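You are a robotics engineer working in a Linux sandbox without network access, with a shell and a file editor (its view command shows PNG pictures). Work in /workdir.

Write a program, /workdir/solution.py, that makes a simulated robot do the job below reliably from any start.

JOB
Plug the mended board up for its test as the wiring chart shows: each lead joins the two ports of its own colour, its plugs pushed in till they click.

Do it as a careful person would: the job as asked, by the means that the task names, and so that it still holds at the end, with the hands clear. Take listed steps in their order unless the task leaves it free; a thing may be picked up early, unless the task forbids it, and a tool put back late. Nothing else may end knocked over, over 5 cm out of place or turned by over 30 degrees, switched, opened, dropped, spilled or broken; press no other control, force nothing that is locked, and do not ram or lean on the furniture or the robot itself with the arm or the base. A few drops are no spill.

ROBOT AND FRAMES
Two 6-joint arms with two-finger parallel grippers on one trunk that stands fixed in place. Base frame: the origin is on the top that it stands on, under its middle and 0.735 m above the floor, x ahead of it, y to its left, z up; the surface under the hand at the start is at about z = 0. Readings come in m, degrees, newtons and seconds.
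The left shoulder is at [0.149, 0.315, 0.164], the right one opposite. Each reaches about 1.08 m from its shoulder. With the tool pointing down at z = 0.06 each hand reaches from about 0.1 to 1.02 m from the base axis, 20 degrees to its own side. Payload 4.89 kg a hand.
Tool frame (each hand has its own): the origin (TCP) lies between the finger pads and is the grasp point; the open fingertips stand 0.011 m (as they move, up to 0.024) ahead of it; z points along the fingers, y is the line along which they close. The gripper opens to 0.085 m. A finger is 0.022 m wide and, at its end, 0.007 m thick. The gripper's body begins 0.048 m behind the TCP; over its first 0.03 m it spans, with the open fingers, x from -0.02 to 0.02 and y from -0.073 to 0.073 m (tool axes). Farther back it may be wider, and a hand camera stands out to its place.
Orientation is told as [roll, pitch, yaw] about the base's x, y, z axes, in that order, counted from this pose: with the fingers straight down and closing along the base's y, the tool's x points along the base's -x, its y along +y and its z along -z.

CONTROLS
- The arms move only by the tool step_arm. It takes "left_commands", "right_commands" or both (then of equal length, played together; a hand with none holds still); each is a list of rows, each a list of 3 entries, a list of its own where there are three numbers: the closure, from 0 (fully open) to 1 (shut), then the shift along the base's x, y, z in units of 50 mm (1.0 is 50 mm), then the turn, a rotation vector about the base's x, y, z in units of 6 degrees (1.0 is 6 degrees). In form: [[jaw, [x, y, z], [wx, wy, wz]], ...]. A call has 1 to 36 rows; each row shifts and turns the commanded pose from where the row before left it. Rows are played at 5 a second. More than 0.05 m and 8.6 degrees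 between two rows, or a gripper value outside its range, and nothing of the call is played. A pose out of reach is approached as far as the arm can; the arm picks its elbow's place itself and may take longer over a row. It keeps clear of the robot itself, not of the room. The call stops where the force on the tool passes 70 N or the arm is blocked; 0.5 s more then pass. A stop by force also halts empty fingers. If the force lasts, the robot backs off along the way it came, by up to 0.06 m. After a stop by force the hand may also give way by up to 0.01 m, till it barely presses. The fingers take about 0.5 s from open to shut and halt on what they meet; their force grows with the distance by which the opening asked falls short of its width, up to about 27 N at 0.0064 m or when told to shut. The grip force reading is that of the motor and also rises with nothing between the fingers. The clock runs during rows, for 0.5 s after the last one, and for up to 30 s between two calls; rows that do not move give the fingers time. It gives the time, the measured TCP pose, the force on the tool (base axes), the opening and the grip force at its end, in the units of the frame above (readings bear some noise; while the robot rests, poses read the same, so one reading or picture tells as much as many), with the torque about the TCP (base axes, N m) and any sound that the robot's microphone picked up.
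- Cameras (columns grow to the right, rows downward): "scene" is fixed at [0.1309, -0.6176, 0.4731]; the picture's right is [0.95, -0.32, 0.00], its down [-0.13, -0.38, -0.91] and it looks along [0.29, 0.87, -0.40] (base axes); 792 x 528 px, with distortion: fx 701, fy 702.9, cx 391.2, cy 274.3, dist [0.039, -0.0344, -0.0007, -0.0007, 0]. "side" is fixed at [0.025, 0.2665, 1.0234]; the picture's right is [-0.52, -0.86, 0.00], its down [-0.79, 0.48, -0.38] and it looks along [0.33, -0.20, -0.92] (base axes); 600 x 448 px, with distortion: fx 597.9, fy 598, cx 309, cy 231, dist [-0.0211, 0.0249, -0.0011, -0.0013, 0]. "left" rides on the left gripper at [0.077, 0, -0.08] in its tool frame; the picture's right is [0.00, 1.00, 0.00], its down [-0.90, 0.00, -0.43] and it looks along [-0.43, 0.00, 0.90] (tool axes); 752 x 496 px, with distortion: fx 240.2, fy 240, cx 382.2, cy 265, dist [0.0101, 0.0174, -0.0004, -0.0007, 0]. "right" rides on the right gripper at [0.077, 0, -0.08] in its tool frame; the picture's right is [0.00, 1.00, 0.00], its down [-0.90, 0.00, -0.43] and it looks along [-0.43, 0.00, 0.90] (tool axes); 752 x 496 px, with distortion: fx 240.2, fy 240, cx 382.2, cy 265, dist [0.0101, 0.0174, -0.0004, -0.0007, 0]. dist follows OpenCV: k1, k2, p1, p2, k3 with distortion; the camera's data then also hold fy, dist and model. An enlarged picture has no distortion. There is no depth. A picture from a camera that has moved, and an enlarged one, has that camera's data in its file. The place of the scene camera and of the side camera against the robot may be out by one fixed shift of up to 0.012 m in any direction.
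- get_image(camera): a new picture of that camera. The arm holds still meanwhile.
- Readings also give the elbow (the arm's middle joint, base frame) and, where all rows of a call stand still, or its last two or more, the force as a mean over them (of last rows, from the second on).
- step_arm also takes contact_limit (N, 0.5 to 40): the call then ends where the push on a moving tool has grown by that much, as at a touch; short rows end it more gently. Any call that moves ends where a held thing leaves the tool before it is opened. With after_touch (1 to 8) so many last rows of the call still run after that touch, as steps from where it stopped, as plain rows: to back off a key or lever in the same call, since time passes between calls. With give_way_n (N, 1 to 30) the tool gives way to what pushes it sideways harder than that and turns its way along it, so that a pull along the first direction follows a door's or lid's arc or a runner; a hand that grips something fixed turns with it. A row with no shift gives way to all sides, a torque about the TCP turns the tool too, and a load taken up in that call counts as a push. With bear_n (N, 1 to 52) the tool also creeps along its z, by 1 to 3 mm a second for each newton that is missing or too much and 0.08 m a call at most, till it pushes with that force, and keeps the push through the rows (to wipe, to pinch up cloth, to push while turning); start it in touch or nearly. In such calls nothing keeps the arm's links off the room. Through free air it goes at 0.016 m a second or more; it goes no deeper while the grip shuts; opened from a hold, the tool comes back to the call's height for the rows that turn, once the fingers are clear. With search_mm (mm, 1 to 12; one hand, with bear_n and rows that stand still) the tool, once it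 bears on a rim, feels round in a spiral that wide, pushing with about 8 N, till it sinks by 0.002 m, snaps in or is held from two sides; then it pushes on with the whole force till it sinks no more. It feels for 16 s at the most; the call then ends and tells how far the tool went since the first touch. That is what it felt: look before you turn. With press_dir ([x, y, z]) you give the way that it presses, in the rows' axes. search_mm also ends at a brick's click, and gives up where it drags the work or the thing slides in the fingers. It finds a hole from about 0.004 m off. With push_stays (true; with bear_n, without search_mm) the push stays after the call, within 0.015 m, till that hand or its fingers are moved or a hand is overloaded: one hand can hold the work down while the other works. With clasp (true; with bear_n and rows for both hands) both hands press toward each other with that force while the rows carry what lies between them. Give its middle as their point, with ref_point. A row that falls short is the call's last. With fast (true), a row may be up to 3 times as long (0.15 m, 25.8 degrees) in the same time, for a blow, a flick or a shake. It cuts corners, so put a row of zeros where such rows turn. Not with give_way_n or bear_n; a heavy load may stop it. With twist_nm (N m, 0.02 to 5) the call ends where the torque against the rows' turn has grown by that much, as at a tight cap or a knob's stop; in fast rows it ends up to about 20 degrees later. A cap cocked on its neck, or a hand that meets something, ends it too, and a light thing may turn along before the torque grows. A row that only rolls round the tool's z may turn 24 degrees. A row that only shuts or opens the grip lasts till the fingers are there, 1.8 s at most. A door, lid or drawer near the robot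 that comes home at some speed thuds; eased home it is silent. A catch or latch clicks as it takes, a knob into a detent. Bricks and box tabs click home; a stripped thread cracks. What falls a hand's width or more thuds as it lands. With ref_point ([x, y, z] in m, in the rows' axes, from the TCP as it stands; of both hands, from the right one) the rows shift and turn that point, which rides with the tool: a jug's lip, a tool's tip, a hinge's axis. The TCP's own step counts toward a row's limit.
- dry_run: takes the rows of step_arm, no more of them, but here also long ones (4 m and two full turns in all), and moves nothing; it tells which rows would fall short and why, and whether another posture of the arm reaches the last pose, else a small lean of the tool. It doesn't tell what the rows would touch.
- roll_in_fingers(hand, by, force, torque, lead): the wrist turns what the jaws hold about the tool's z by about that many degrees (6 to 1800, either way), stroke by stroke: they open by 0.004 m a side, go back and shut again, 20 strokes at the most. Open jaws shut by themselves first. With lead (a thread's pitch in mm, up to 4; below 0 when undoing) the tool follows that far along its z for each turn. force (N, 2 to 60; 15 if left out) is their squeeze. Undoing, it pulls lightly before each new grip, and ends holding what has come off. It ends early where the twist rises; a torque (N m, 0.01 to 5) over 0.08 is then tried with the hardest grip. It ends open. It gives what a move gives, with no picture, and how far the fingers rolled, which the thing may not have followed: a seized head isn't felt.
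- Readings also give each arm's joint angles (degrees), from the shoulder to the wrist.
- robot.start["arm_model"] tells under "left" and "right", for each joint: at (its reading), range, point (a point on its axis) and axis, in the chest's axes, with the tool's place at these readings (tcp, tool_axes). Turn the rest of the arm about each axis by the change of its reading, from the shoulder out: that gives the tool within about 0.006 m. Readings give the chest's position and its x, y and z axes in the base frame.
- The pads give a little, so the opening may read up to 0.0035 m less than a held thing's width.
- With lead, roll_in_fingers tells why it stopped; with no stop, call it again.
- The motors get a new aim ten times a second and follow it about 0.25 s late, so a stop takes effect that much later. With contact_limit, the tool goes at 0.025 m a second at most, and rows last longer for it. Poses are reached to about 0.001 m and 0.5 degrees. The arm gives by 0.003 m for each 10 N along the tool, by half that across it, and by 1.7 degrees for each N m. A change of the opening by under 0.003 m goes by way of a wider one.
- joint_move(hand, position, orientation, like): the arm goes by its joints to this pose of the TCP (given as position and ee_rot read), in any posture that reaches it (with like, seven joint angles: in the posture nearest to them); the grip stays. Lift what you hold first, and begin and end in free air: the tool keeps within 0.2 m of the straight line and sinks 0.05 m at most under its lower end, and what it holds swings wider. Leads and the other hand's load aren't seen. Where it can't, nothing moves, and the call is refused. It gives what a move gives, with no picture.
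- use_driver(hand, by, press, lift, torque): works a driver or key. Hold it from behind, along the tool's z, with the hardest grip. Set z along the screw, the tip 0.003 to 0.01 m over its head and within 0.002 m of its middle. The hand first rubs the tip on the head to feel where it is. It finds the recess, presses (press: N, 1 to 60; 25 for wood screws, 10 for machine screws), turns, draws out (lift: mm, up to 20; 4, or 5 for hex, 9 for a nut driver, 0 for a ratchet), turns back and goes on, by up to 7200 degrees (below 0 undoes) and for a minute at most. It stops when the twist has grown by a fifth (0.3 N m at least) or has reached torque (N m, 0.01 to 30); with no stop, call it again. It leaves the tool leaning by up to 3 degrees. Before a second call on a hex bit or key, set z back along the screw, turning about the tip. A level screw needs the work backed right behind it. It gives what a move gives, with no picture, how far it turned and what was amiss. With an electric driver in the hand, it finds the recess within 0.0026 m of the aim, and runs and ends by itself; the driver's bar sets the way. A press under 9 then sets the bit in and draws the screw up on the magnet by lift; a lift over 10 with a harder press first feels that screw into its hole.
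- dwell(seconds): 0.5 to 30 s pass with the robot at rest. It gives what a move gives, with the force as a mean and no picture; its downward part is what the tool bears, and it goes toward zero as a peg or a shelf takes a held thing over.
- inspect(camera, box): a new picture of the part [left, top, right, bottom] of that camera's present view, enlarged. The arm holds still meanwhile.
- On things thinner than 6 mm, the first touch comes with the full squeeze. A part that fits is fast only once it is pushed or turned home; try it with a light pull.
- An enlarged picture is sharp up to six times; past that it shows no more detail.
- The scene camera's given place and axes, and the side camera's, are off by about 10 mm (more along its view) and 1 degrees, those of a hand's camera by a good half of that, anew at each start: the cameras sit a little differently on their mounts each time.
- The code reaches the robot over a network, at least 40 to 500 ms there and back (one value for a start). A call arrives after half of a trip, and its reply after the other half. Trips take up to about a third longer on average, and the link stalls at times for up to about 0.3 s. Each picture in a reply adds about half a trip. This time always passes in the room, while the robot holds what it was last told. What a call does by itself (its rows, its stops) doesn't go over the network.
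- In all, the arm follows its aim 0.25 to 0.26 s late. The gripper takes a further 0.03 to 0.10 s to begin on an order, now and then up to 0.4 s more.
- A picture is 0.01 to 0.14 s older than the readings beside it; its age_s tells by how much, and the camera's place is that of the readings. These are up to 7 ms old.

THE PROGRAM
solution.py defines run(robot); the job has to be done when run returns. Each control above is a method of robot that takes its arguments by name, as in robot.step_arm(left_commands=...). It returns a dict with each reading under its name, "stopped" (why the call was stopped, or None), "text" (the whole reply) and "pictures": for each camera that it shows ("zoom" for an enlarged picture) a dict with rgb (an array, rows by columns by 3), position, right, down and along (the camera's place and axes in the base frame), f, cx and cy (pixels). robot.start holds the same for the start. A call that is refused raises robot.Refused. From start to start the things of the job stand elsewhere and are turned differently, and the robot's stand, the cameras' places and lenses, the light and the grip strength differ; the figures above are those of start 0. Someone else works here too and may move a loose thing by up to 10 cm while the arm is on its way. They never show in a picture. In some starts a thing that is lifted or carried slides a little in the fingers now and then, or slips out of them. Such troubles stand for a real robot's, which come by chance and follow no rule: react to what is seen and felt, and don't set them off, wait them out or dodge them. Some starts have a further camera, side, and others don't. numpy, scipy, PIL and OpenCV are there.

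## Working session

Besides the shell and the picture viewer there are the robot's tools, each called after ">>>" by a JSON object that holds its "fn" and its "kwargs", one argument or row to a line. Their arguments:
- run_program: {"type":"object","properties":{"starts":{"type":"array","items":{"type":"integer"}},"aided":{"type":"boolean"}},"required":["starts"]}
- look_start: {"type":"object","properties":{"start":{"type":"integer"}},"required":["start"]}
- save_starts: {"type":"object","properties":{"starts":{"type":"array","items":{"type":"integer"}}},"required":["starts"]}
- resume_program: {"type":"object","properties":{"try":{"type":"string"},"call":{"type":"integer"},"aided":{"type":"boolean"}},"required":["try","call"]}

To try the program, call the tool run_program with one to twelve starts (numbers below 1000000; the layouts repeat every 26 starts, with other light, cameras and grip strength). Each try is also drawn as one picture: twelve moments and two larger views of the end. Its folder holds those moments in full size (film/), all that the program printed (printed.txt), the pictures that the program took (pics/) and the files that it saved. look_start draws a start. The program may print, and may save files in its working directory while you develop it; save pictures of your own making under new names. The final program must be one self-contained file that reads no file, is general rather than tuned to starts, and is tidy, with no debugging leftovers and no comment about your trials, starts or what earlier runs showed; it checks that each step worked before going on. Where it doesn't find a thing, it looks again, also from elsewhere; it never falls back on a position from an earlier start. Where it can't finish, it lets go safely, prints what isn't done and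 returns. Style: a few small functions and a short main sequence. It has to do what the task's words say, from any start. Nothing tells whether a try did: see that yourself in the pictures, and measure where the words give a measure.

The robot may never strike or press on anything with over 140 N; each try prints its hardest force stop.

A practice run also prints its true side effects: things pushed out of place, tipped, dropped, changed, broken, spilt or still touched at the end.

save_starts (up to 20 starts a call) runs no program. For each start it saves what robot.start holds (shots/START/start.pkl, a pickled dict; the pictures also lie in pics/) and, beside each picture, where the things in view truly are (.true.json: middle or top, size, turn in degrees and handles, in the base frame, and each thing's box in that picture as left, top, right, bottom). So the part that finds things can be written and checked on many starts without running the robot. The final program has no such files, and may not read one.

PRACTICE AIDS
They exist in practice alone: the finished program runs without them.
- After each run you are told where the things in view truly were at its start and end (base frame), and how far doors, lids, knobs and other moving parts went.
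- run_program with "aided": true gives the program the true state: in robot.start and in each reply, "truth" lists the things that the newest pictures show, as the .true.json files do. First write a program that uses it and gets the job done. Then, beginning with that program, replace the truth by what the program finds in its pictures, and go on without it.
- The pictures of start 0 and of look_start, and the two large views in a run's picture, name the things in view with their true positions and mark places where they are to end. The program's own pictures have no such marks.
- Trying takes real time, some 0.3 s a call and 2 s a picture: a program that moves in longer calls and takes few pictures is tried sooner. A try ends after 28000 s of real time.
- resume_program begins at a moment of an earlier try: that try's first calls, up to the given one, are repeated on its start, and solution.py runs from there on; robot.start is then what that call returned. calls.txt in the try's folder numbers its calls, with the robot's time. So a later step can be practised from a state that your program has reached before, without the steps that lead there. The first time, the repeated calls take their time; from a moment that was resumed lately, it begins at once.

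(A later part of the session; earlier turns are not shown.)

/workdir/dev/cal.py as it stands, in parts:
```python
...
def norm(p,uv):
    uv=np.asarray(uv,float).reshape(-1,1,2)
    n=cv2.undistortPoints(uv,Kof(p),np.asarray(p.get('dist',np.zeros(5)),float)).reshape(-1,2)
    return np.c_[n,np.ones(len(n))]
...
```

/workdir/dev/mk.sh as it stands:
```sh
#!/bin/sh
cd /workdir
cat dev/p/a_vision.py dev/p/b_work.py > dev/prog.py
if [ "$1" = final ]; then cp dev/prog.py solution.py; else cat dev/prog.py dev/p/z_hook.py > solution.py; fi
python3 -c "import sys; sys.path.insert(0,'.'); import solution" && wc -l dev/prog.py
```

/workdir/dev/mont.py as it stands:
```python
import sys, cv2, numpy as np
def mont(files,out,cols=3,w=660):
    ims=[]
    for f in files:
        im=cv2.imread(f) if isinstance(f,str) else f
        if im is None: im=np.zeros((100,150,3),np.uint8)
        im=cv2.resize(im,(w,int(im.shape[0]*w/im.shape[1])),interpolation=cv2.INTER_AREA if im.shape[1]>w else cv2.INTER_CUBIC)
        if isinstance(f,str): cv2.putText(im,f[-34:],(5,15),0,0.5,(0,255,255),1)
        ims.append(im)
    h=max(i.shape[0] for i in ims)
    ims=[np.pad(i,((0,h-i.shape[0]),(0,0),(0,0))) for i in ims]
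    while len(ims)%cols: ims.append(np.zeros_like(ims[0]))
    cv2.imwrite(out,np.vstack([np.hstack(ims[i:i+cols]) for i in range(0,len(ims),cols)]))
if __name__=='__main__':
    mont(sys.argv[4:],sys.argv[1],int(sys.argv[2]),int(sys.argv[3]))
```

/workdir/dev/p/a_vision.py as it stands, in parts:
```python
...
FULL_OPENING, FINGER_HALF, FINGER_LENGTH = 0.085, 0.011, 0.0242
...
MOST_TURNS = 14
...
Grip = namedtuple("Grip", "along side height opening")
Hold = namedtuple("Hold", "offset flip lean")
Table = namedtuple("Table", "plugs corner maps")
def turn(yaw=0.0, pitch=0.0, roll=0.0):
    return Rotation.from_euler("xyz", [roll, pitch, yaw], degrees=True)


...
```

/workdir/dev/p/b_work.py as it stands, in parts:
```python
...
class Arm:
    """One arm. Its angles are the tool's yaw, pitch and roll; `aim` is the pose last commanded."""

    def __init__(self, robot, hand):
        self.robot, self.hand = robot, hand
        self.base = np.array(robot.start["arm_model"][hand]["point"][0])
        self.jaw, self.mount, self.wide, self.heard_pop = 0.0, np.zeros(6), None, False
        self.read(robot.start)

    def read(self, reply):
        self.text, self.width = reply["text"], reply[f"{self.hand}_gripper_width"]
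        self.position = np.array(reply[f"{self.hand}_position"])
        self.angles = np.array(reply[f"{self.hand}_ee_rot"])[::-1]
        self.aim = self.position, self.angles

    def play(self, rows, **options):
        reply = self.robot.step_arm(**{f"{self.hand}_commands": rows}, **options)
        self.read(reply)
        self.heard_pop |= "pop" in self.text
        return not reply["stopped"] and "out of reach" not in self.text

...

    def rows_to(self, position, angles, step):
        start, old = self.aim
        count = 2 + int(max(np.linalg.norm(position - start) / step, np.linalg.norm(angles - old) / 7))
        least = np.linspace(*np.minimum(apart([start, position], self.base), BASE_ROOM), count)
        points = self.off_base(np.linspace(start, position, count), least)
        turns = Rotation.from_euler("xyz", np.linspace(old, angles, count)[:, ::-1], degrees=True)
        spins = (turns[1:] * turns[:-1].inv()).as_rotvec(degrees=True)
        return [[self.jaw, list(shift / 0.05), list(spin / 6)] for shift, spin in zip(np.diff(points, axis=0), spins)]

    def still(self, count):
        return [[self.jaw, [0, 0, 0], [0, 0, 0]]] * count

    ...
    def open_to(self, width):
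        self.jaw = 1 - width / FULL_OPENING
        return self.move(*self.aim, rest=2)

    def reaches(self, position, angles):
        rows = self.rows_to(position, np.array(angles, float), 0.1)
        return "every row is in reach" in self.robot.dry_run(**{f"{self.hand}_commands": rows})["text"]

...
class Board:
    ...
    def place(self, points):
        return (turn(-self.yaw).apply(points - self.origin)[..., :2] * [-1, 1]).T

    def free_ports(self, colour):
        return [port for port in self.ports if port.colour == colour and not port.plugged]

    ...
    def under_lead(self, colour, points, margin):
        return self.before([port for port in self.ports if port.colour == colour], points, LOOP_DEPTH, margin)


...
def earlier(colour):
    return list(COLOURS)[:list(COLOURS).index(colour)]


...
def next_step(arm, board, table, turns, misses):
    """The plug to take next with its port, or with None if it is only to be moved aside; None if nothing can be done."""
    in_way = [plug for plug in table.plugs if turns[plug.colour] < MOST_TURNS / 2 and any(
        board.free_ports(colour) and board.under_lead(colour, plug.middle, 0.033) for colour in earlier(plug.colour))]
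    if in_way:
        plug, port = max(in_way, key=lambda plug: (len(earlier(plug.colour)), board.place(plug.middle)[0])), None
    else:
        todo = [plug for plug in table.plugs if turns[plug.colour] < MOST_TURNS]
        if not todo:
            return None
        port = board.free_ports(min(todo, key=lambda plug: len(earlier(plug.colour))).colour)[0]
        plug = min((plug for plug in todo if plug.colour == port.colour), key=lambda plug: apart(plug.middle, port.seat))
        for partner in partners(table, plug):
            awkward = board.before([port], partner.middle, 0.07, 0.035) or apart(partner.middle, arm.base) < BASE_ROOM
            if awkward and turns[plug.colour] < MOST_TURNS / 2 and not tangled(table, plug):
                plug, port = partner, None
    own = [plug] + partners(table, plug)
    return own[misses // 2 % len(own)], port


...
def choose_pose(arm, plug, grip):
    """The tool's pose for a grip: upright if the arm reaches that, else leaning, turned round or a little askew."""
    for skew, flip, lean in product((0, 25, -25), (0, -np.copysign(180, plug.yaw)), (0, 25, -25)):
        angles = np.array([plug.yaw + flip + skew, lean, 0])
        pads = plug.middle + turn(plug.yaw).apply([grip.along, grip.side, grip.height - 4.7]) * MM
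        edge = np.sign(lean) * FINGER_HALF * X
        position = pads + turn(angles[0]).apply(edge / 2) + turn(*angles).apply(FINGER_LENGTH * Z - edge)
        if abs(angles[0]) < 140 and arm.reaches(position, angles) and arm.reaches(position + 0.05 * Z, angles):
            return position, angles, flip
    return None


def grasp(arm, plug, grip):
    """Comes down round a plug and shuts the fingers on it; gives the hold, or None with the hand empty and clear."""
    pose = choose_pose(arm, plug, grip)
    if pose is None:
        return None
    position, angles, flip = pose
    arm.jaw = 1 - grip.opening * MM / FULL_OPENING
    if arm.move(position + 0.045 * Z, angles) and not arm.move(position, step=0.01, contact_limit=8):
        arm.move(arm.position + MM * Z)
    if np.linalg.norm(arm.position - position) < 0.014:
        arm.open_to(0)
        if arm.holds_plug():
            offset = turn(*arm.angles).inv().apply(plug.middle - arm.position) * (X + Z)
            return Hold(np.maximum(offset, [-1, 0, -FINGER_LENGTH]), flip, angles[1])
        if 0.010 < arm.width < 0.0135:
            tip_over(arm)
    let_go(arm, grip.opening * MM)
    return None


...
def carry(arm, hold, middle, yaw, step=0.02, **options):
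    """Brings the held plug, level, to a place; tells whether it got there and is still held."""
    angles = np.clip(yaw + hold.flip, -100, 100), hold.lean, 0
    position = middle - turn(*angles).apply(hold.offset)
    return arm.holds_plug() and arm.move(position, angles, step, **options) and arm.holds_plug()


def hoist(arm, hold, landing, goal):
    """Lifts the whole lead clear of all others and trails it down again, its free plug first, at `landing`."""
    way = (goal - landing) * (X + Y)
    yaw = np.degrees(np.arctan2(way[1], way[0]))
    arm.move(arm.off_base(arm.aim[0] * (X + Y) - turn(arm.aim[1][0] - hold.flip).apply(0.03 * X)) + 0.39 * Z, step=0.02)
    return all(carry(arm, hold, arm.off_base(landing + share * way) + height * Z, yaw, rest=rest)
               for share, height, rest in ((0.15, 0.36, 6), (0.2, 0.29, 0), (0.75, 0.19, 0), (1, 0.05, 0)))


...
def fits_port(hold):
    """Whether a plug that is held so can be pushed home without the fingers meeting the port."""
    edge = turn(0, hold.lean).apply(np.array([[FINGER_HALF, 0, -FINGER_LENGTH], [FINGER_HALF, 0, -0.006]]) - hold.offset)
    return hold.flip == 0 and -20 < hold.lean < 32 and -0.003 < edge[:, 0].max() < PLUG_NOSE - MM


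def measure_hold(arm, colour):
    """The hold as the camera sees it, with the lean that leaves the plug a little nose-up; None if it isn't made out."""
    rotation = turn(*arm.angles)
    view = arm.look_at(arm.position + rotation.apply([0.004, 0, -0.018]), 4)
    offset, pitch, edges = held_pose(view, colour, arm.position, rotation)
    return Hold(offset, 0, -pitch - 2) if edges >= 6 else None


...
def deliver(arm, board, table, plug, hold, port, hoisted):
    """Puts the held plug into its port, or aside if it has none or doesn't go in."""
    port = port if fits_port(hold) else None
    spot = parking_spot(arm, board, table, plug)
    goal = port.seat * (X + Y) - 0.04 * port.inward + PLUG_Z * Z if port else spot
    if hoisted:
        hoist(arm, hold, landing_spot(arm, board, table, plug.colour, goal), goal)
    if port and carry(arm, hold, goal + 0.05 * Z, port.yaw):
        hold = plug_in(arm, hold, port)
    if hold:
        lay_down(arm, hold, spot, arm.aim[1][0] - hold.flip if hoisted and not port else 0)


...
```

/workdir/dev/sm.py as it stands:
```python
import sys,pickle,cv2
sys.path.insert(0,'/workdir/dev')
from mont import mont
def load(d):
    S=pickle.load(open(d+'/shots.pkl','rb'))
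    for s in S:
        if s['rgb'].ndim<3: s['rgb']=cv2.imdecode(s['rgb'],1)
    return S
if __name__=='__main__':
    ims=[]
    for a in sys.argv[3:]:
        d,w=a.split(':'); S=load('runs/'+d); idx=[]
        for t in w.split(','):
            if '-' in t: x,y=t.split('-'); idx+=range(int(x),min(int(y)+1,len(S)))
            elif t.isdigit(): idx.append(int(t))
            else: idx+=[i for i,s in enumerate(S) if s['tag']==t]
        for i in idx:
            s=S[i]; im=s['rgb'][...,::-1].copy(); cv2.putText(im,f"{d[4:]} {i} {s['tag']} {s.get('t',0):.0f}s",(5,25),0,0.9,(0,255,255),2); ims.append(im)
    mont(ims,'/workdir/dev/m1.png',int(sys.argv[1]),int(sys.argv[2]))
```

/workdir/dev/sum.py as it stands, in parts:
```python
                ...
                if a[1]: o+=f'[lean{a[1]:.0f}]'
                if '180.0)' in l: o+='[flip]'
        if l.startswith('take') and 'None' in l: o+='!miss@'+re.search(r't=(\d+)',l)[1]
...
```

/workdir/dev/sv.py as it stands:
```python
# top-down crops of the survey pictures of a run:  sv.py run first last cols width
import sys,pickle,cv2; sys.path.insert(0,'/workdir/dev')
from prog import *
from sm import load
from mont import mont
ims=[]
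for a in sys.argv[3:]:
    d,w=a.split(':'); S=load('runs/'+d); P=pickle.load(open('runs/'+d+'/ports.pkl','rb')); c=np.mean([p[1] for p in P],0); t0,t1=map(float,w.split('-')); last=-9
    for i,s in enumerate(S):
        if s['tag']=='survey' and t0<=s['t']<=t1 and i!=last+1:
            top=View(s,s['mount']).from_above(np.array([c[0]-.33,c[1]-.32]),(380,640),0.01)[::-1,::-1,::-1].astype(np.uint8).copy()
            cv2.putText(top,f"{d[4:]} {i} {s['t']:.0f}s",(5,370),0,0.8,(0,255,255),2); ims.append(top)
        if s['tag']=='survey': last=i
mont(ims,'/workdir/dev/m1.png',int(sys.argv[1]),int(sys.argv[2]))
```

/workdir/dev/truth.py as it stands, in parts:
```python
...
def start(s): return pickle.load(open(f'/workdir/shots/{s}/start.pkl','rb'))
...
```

```bash
cd /workdir && python3 dev/sm.py 3 600 017_start20:9,11,14,15,16,19
```

```text
(no output)
```

View /workdir/dev/m1.png

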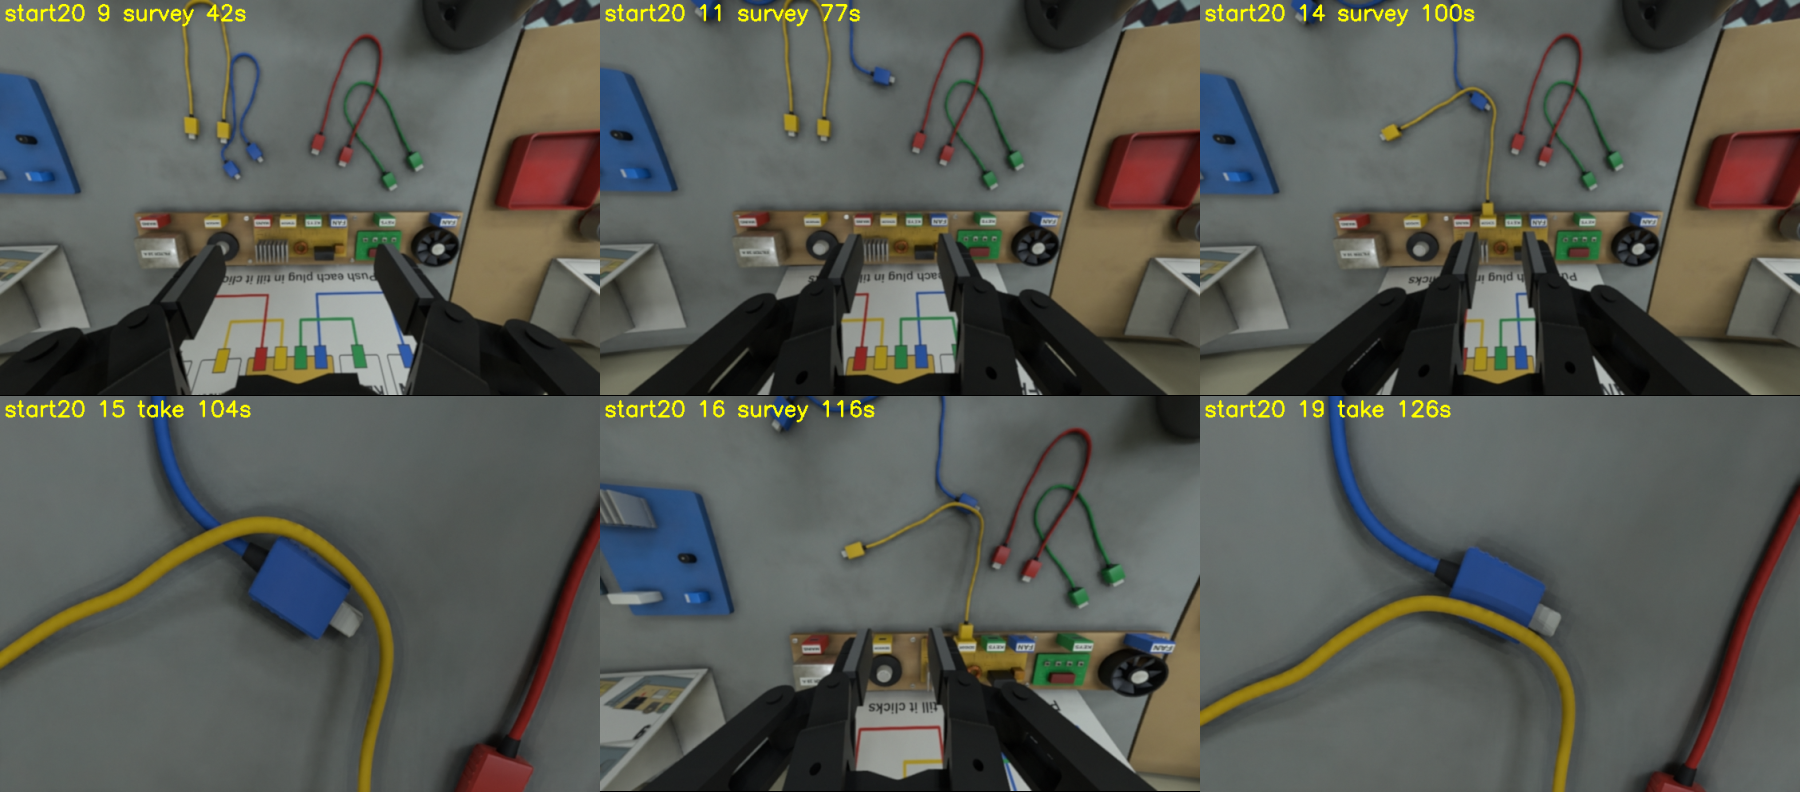

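```bash
cd /workdir && python3 - <<'E'
import pickle
s=pickle.load(open('shots/0/start.pkl','rb'))
print(s['arm_model']['left'])
E
python3 dev/sv.py 5 380 017_start11:0-999
```

```text
{'at': [-40.22, -24.48, 0.0, 107.69, 83.22, 89.99, -40.23], 'range': [[-170.0, 170.0], [-95.0, 112.0], [0.0, 0.0], [2.0, 164.0], [-66.0, 273.0], [-170.0, 170.0], [-175.0, 175.0]], 'point': [[0.06, 0.42, 0.0], [0.1491, 0.3146, 0.0], [0.1491, 0.3146, 0.0], [-0.0699, 0.3009, 0.3868], [0.2273, 0.5523, 0.4332], [0.3093, 0.4553, 0.4332], [0.3857, 0.5199, 0.3332]], 'axis': [[0.0, 0.0, -1.0], [-0.6458, 0.7635, 0.0], [0.0, 0.0, 0.0], [-0.6458, 0.7635, 0.0], [0.6458, -0.7635, 0.0], [0.7635, 0.6458, 0.0001], [-0.0002, 0.0, 1.0]], 'slides': [False, False, False, False, False, False, False], 'tcp': [0.3857, 0.5199, 0.1912], 'tool_axes': [[-1.0, 0.0001, -0.0002], [0.0001, 1.0, 0.0], [0.0002, 0.0, -1.0]]}
```

View /workdir/dev/m1.png

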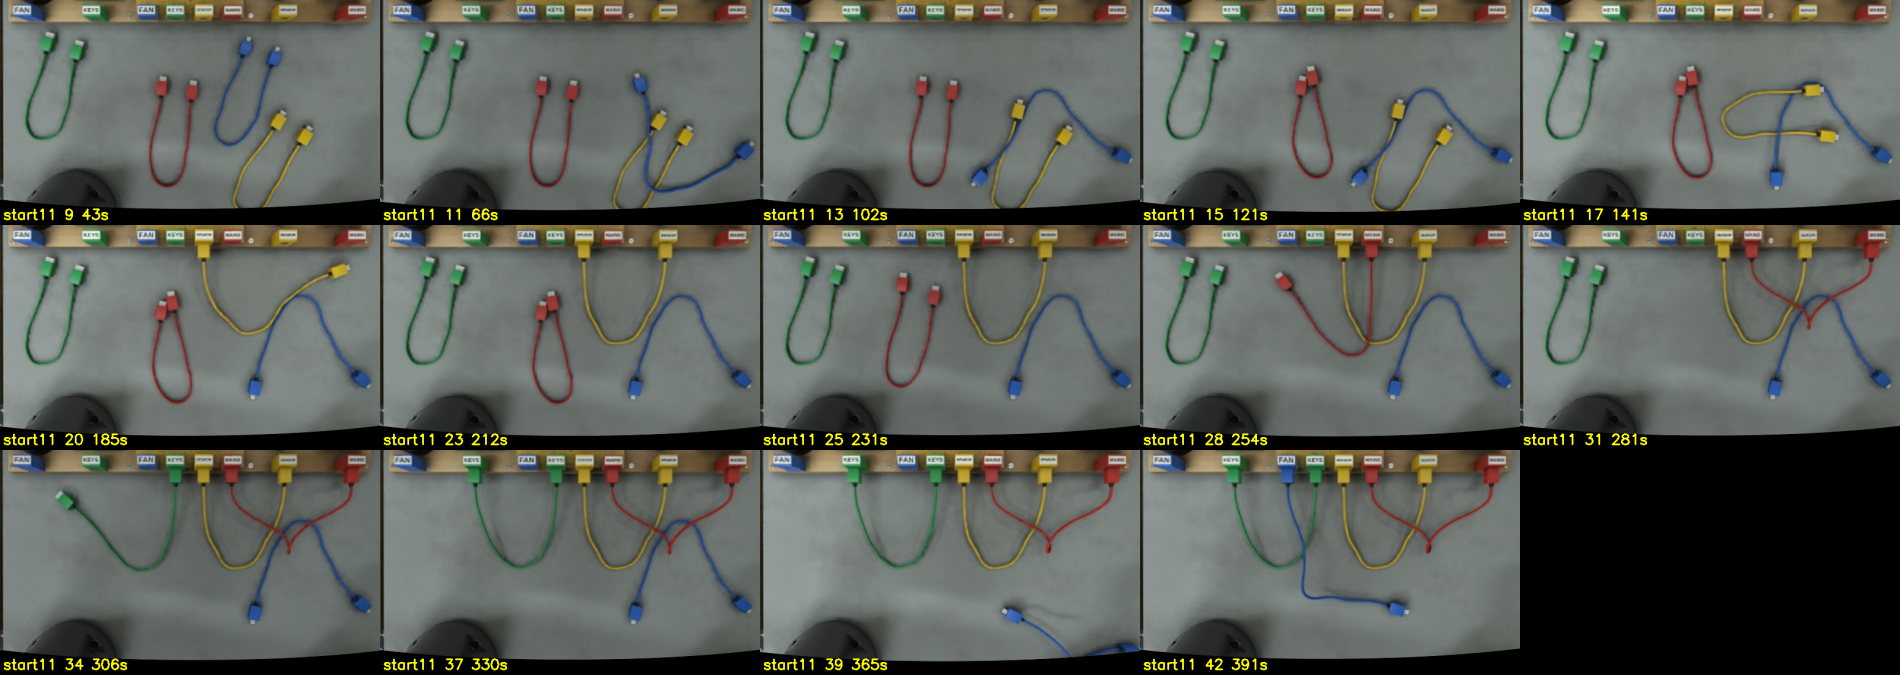

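```bash
cd /workdir && grep -B9 -A8 "left the tool" runs/017_start11/log.txt | cut -c1-330; python3 dev/sv.py 6 320 017_start24:0-420 017_start19:0-999
```

```text
  shot 16 take
choose_grip t=124.4 y(0.241,0.104,-13|1.33) (-5, 0, 4, 34) true ('y', [0.241, 0.104, 0.006], -13.0, 90) [0.1s]
choose_pose t=124.4 (array([0.2359, 0.1056, 0.0295]), array([-13.,   0.,   0.]), 0) [0.0s]
    mv 126.0 l 3 [0.235  0.1055 0.0754] [-13.2, -0.2, 0.3] 0.0337 [0.0, 0.2, 0.6]
    mv 128.4 l 5 [0.2349 0.1057 0.0303] [-13.1, 0.0, 0.2] 0.0337 [0.3, -0.2, 0.5]
    mv 129.8 l 3 [0.2349 0.1057 0.0303] [-13.1, -0.1, 0.2] 0.0184 [0.1, 0.3, -0.6]
    mv 131.0 l 3 [0.2346 0.1059 0.0765] [-13.1, 0.0, 0.2] 0.0184 [0.2, 0.3, -0.7]
take t=131.0 Hold(offset=array([ 0.0059,  0.    , -0.0242]), flip=0, lean=np.float64(0.0)) [0.2s]
parking_spot t=131.0 [0.209  0.0604 0.006 ] [0.1s]
    mv 134.9 l 16 [0.2084 0.1113 0.3618] [-13.2, -0.3, 0.1] 0.0003 [-0.5, 0.2, 0.1] heard: thud stopped in row 16 (left hand): the held thing left the tool; the commanded pose is now the measured one
hoist t=134.9 False [ 0.329  -0.0496  0.006 ] [0.338  0.1985 0.006 ] [0.0s]
    mv 135.7 l 1 [0.2084 0.1113 0.3615] [-13.2, -0.3, 0.1] 0.0003 [0.3, -0.5, -1.1]
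    mv 137.3 l 3 [0.2084 0.1113 0.3614] [-13.2, -0.3, 0.1] 0.0459 [-0.7, 0.3, 0.2]
    mv 138.5 l 3 [0.2091 0.1109 0.4109] [-13.1, -0.3, 0.1] 0.0459 [0.1, -1.3, -0.4]
    mv 140.9 l 9 [0.35   0.2194 0.2692] [-0.1, 9.9, -0.2] 0.0459 [0.7, 0.3, 0.0]
  shot 17 survey
survey t=140.9 r(0.296,0.250,10|1.27) y(0.197,0.020,-99|1.26) y(0.275,0.045,-86|1.26) r(0.279,0.269,-9|1.26) b(0.162,-0.076,-126|1.23) b(0.123,0.107,-176|1.22) g(0.341,0.414,-10|1.19) g(0.355,0.465,-8|1.18) [1.3s]
next_step t=140.9 y(0.275,0.045,-86|1.26) -> [0.378  0.1985 0.0325] [0.0s]
```

View /workdir/dev/m1.png

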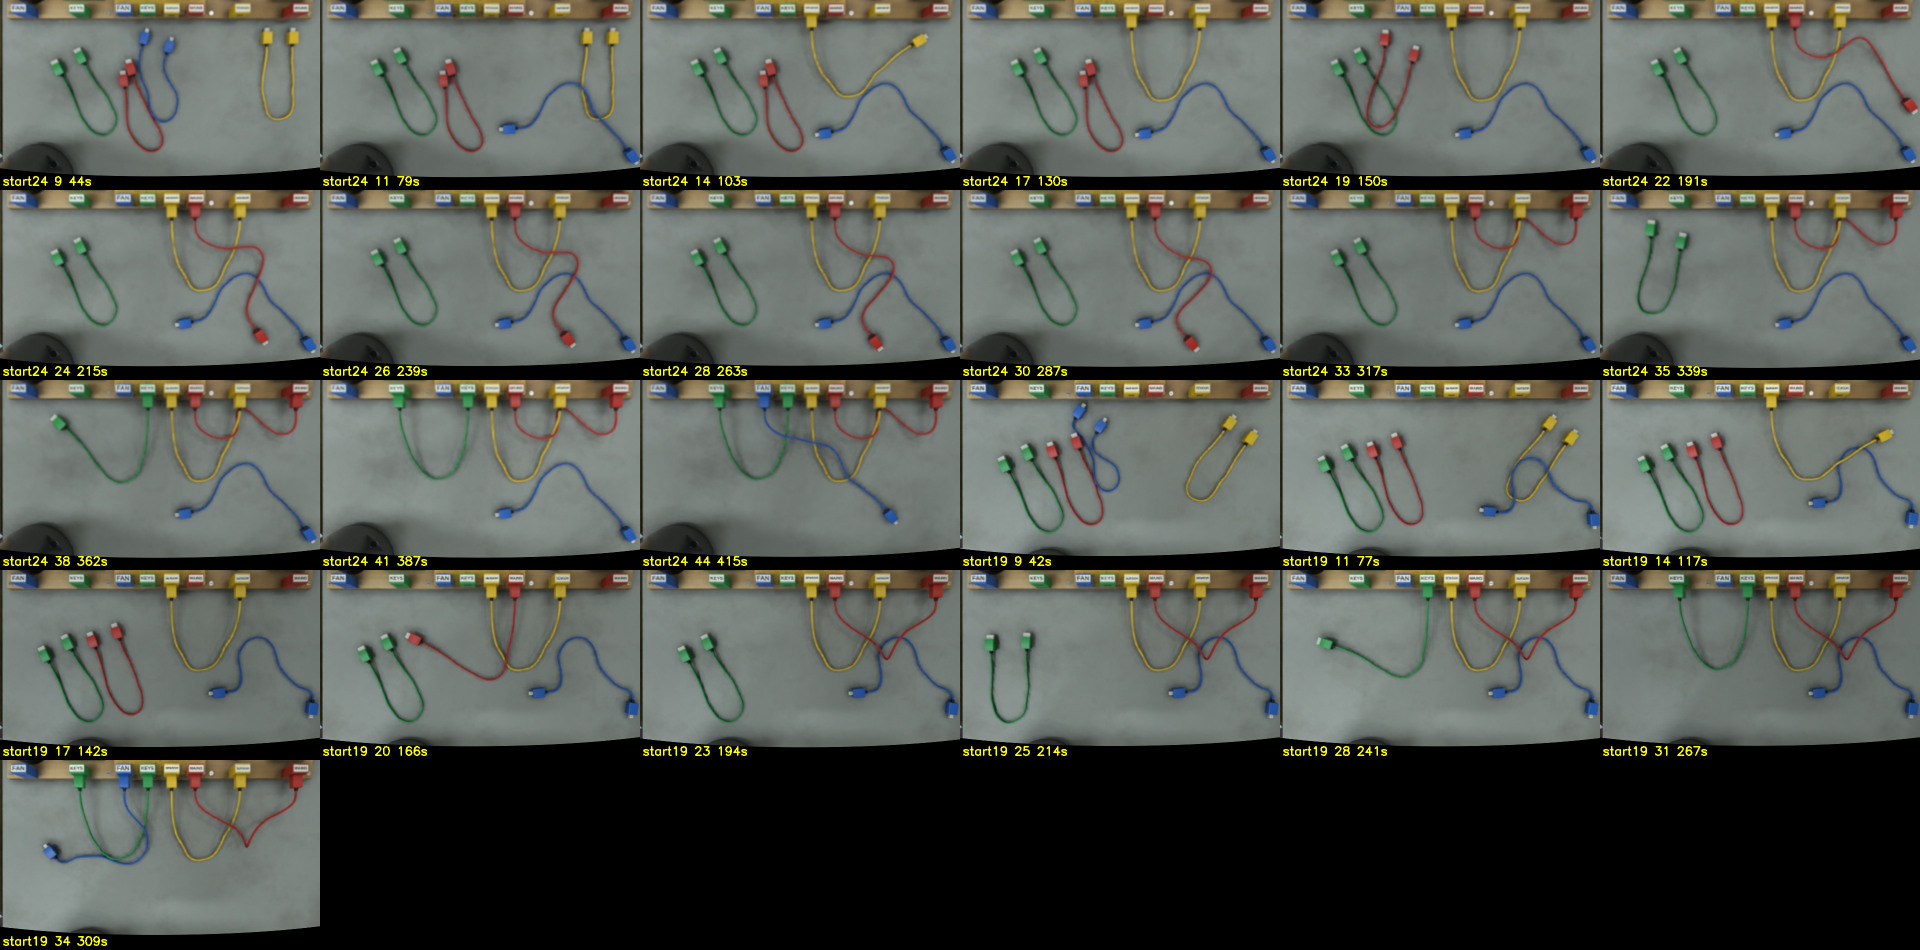

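```bash
cd /workdir && cp dev/p/b_work.py dev/p/b_work_v2.py && python3 - <<'E'
import re
p='dev/p/b_work.py'; s=open(p).read()
def rep(a,b,n=1):
    global s
    assert s.count(a)>=1,(a,s.count(a))
    s=s.replace(a,b)
rep('''        self.angles = np.array(reply[f"{self.hand}_ee_rot"])[::-1]
''','''        self.angles = np.array(reply[f"{self.hand}_ee_rot"], float)[::-1]
        shoulder, *_, wrist = reply[f"{self.hand}_joint angles"]
        self.angles[0] += 360 * round((wrist - shoulder - self.angles[0]) / 360)
''')
rep('''"""One arm. Its angles are the tool's yaw, pitch and roll; `aim` is the pose last commanded."""''',
    '''"""One arm. Its angles are the tool's yaw (not wrapped), pitch and roll; `aim` is the pose last commanded."""''')
rep("def rows_to(self, position, angles, step):","def rows_to(self, position, angles, step, spin=7):")
rep("np.linalg.norm(angles - old) / 7))","np.linalg.norm(angles - old) / spin))")
rep("rows = self.rows_to(position, np.array(angles, float), 0.1)","rows = self.rows_to(position, angles, 0.1, 20)")
rep('''    def reaches(self''','''    def shut(self):
        """Shuts the fingers slowly, as they may meet a cable first."""
        rows = [[1 - width / FULL_OPENING, [0, 0, 0], [0, 0, 0]] for width in np.arange(self.width, 0.013, -0.0035)[1:]]
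        self.jaw = 1
        self.play(rows + self.still(1))

    def reaches(self''')
rep('''    in_way = [plug for plug in table.plugs if turns[plug.colour] < MOST_TURNS / 2 and any(
        board.free_ports(colour) and board.under_lead(colour, plug.middle, 0.033) for colour in earlier(plug.colour))]
    if in_way:
        plug, port = max(in_way, key=lambda plug: (len(earlier(plug.colour)), board.place(plug.middle)[0])), None
    else:
        todo = [plug for plug in table.plugs if turns[plug.colour] < MOST_TURNS]
        if not todo:
            return None
        port = board.free_ports(min(todo, key=lambda plug: len(earlier(plug.colour))).colour)[0]
''','''    todo = [plug for plug in table.plugs if turns[plug.colour] < MOST_TURNS]
    begun = [plug for plug in todo if len(board.free_ports(plug.colour)) == 1]
    in_way = [plug for plug in todo if turns[plug.colour] < MOST_TURNS / 2 and any(
        board.free_ports(colour) and board.under_lead(colour, plug.middle, 0.033) for colour in earlier(plug.colour))]
    if not todo:
        return None
    if in_way and not begun:
        plug, port = max(in_way, key=lambda plug: (len(earlier(plug.colour)), board.place(plug.middle)[0])), None
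    else:
        port = board.free_ports(min(begun or todo, key=lambda plug: len(earlier(plug.colour))).colour)[0]
''')
rep('''upright if the arm reaches that, else leaning, turned round or a little askew."""
    for skew, flip, lean in product((0, 25, -25), (0, -np.copysign(180, plug.yaw)), (0, 25, -25)):
        angles = np.array([plug.yaw + flip + skew, lean, 0])''','''upright if the arm reaches that, else leaning, the long way round or a little askew."""
    for skew, spin, lean in product((0, 25, -25), (0, -np.copysign(360, plug.yaw)), (0, 25, -25)):
        angles = np.array([plug.yaw + spin + skew, lean, 0])''')
rep('''        if abs(angles[0]) < 140 and arm.reaches(position, angles) and arm.reaches(position + 0.05 * Z, angles):
            return position, angles, flip''','''        if abs(angles[0]) < 250 and arm.reaches(position, angles) and arm.reaches(position + 0.05 * Z, angles):
            return position, angles''')
rep("position, angles, flip = pose","position, angles = pose")
rep("        arm.open_to(0)\n","        arm.shut()\n")
rep("[-1, 0, -FINGER_LENGTH]), flip, angles[1])","[-1, 0, -FINGER_LENGTH]), angles[1])")
rep("np.clip(yaw + hold.flip, -100, 100)","np.clip(yaw, -100, 100)")
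rep("turn(arm.aim[1][0] - hold.flip)","turn(arm.aim[1][0])")
rep("return hold.flip == 0 and -20","return -20")
rep("Hold(offset, 0, -pitch - 2)","Hold(offset, -pitch - 2)")
rep("arm.aim[1][0] - hold.flip if","arm.aim[1][0] if")
open(p,'w').write(s)
p='dev/p/a_vision.py'; s=open(p).read()
rep('"offset flip lean"','"offset lean"')
open(p,'w').write(s)
p='dev/sum.py'; s=open(p).read()
rep("if '180.0)' in l: o+='[flip]'","if abs(a[0])>120: o+=f'[yaw{a[0]:.0f}]'")
open(p,'w').write(s)
E
grep -n flip dev/p/a_vision.py dev/p/b_work.py; dev/mk.sh
```

```text
730 dev/prog.py
```

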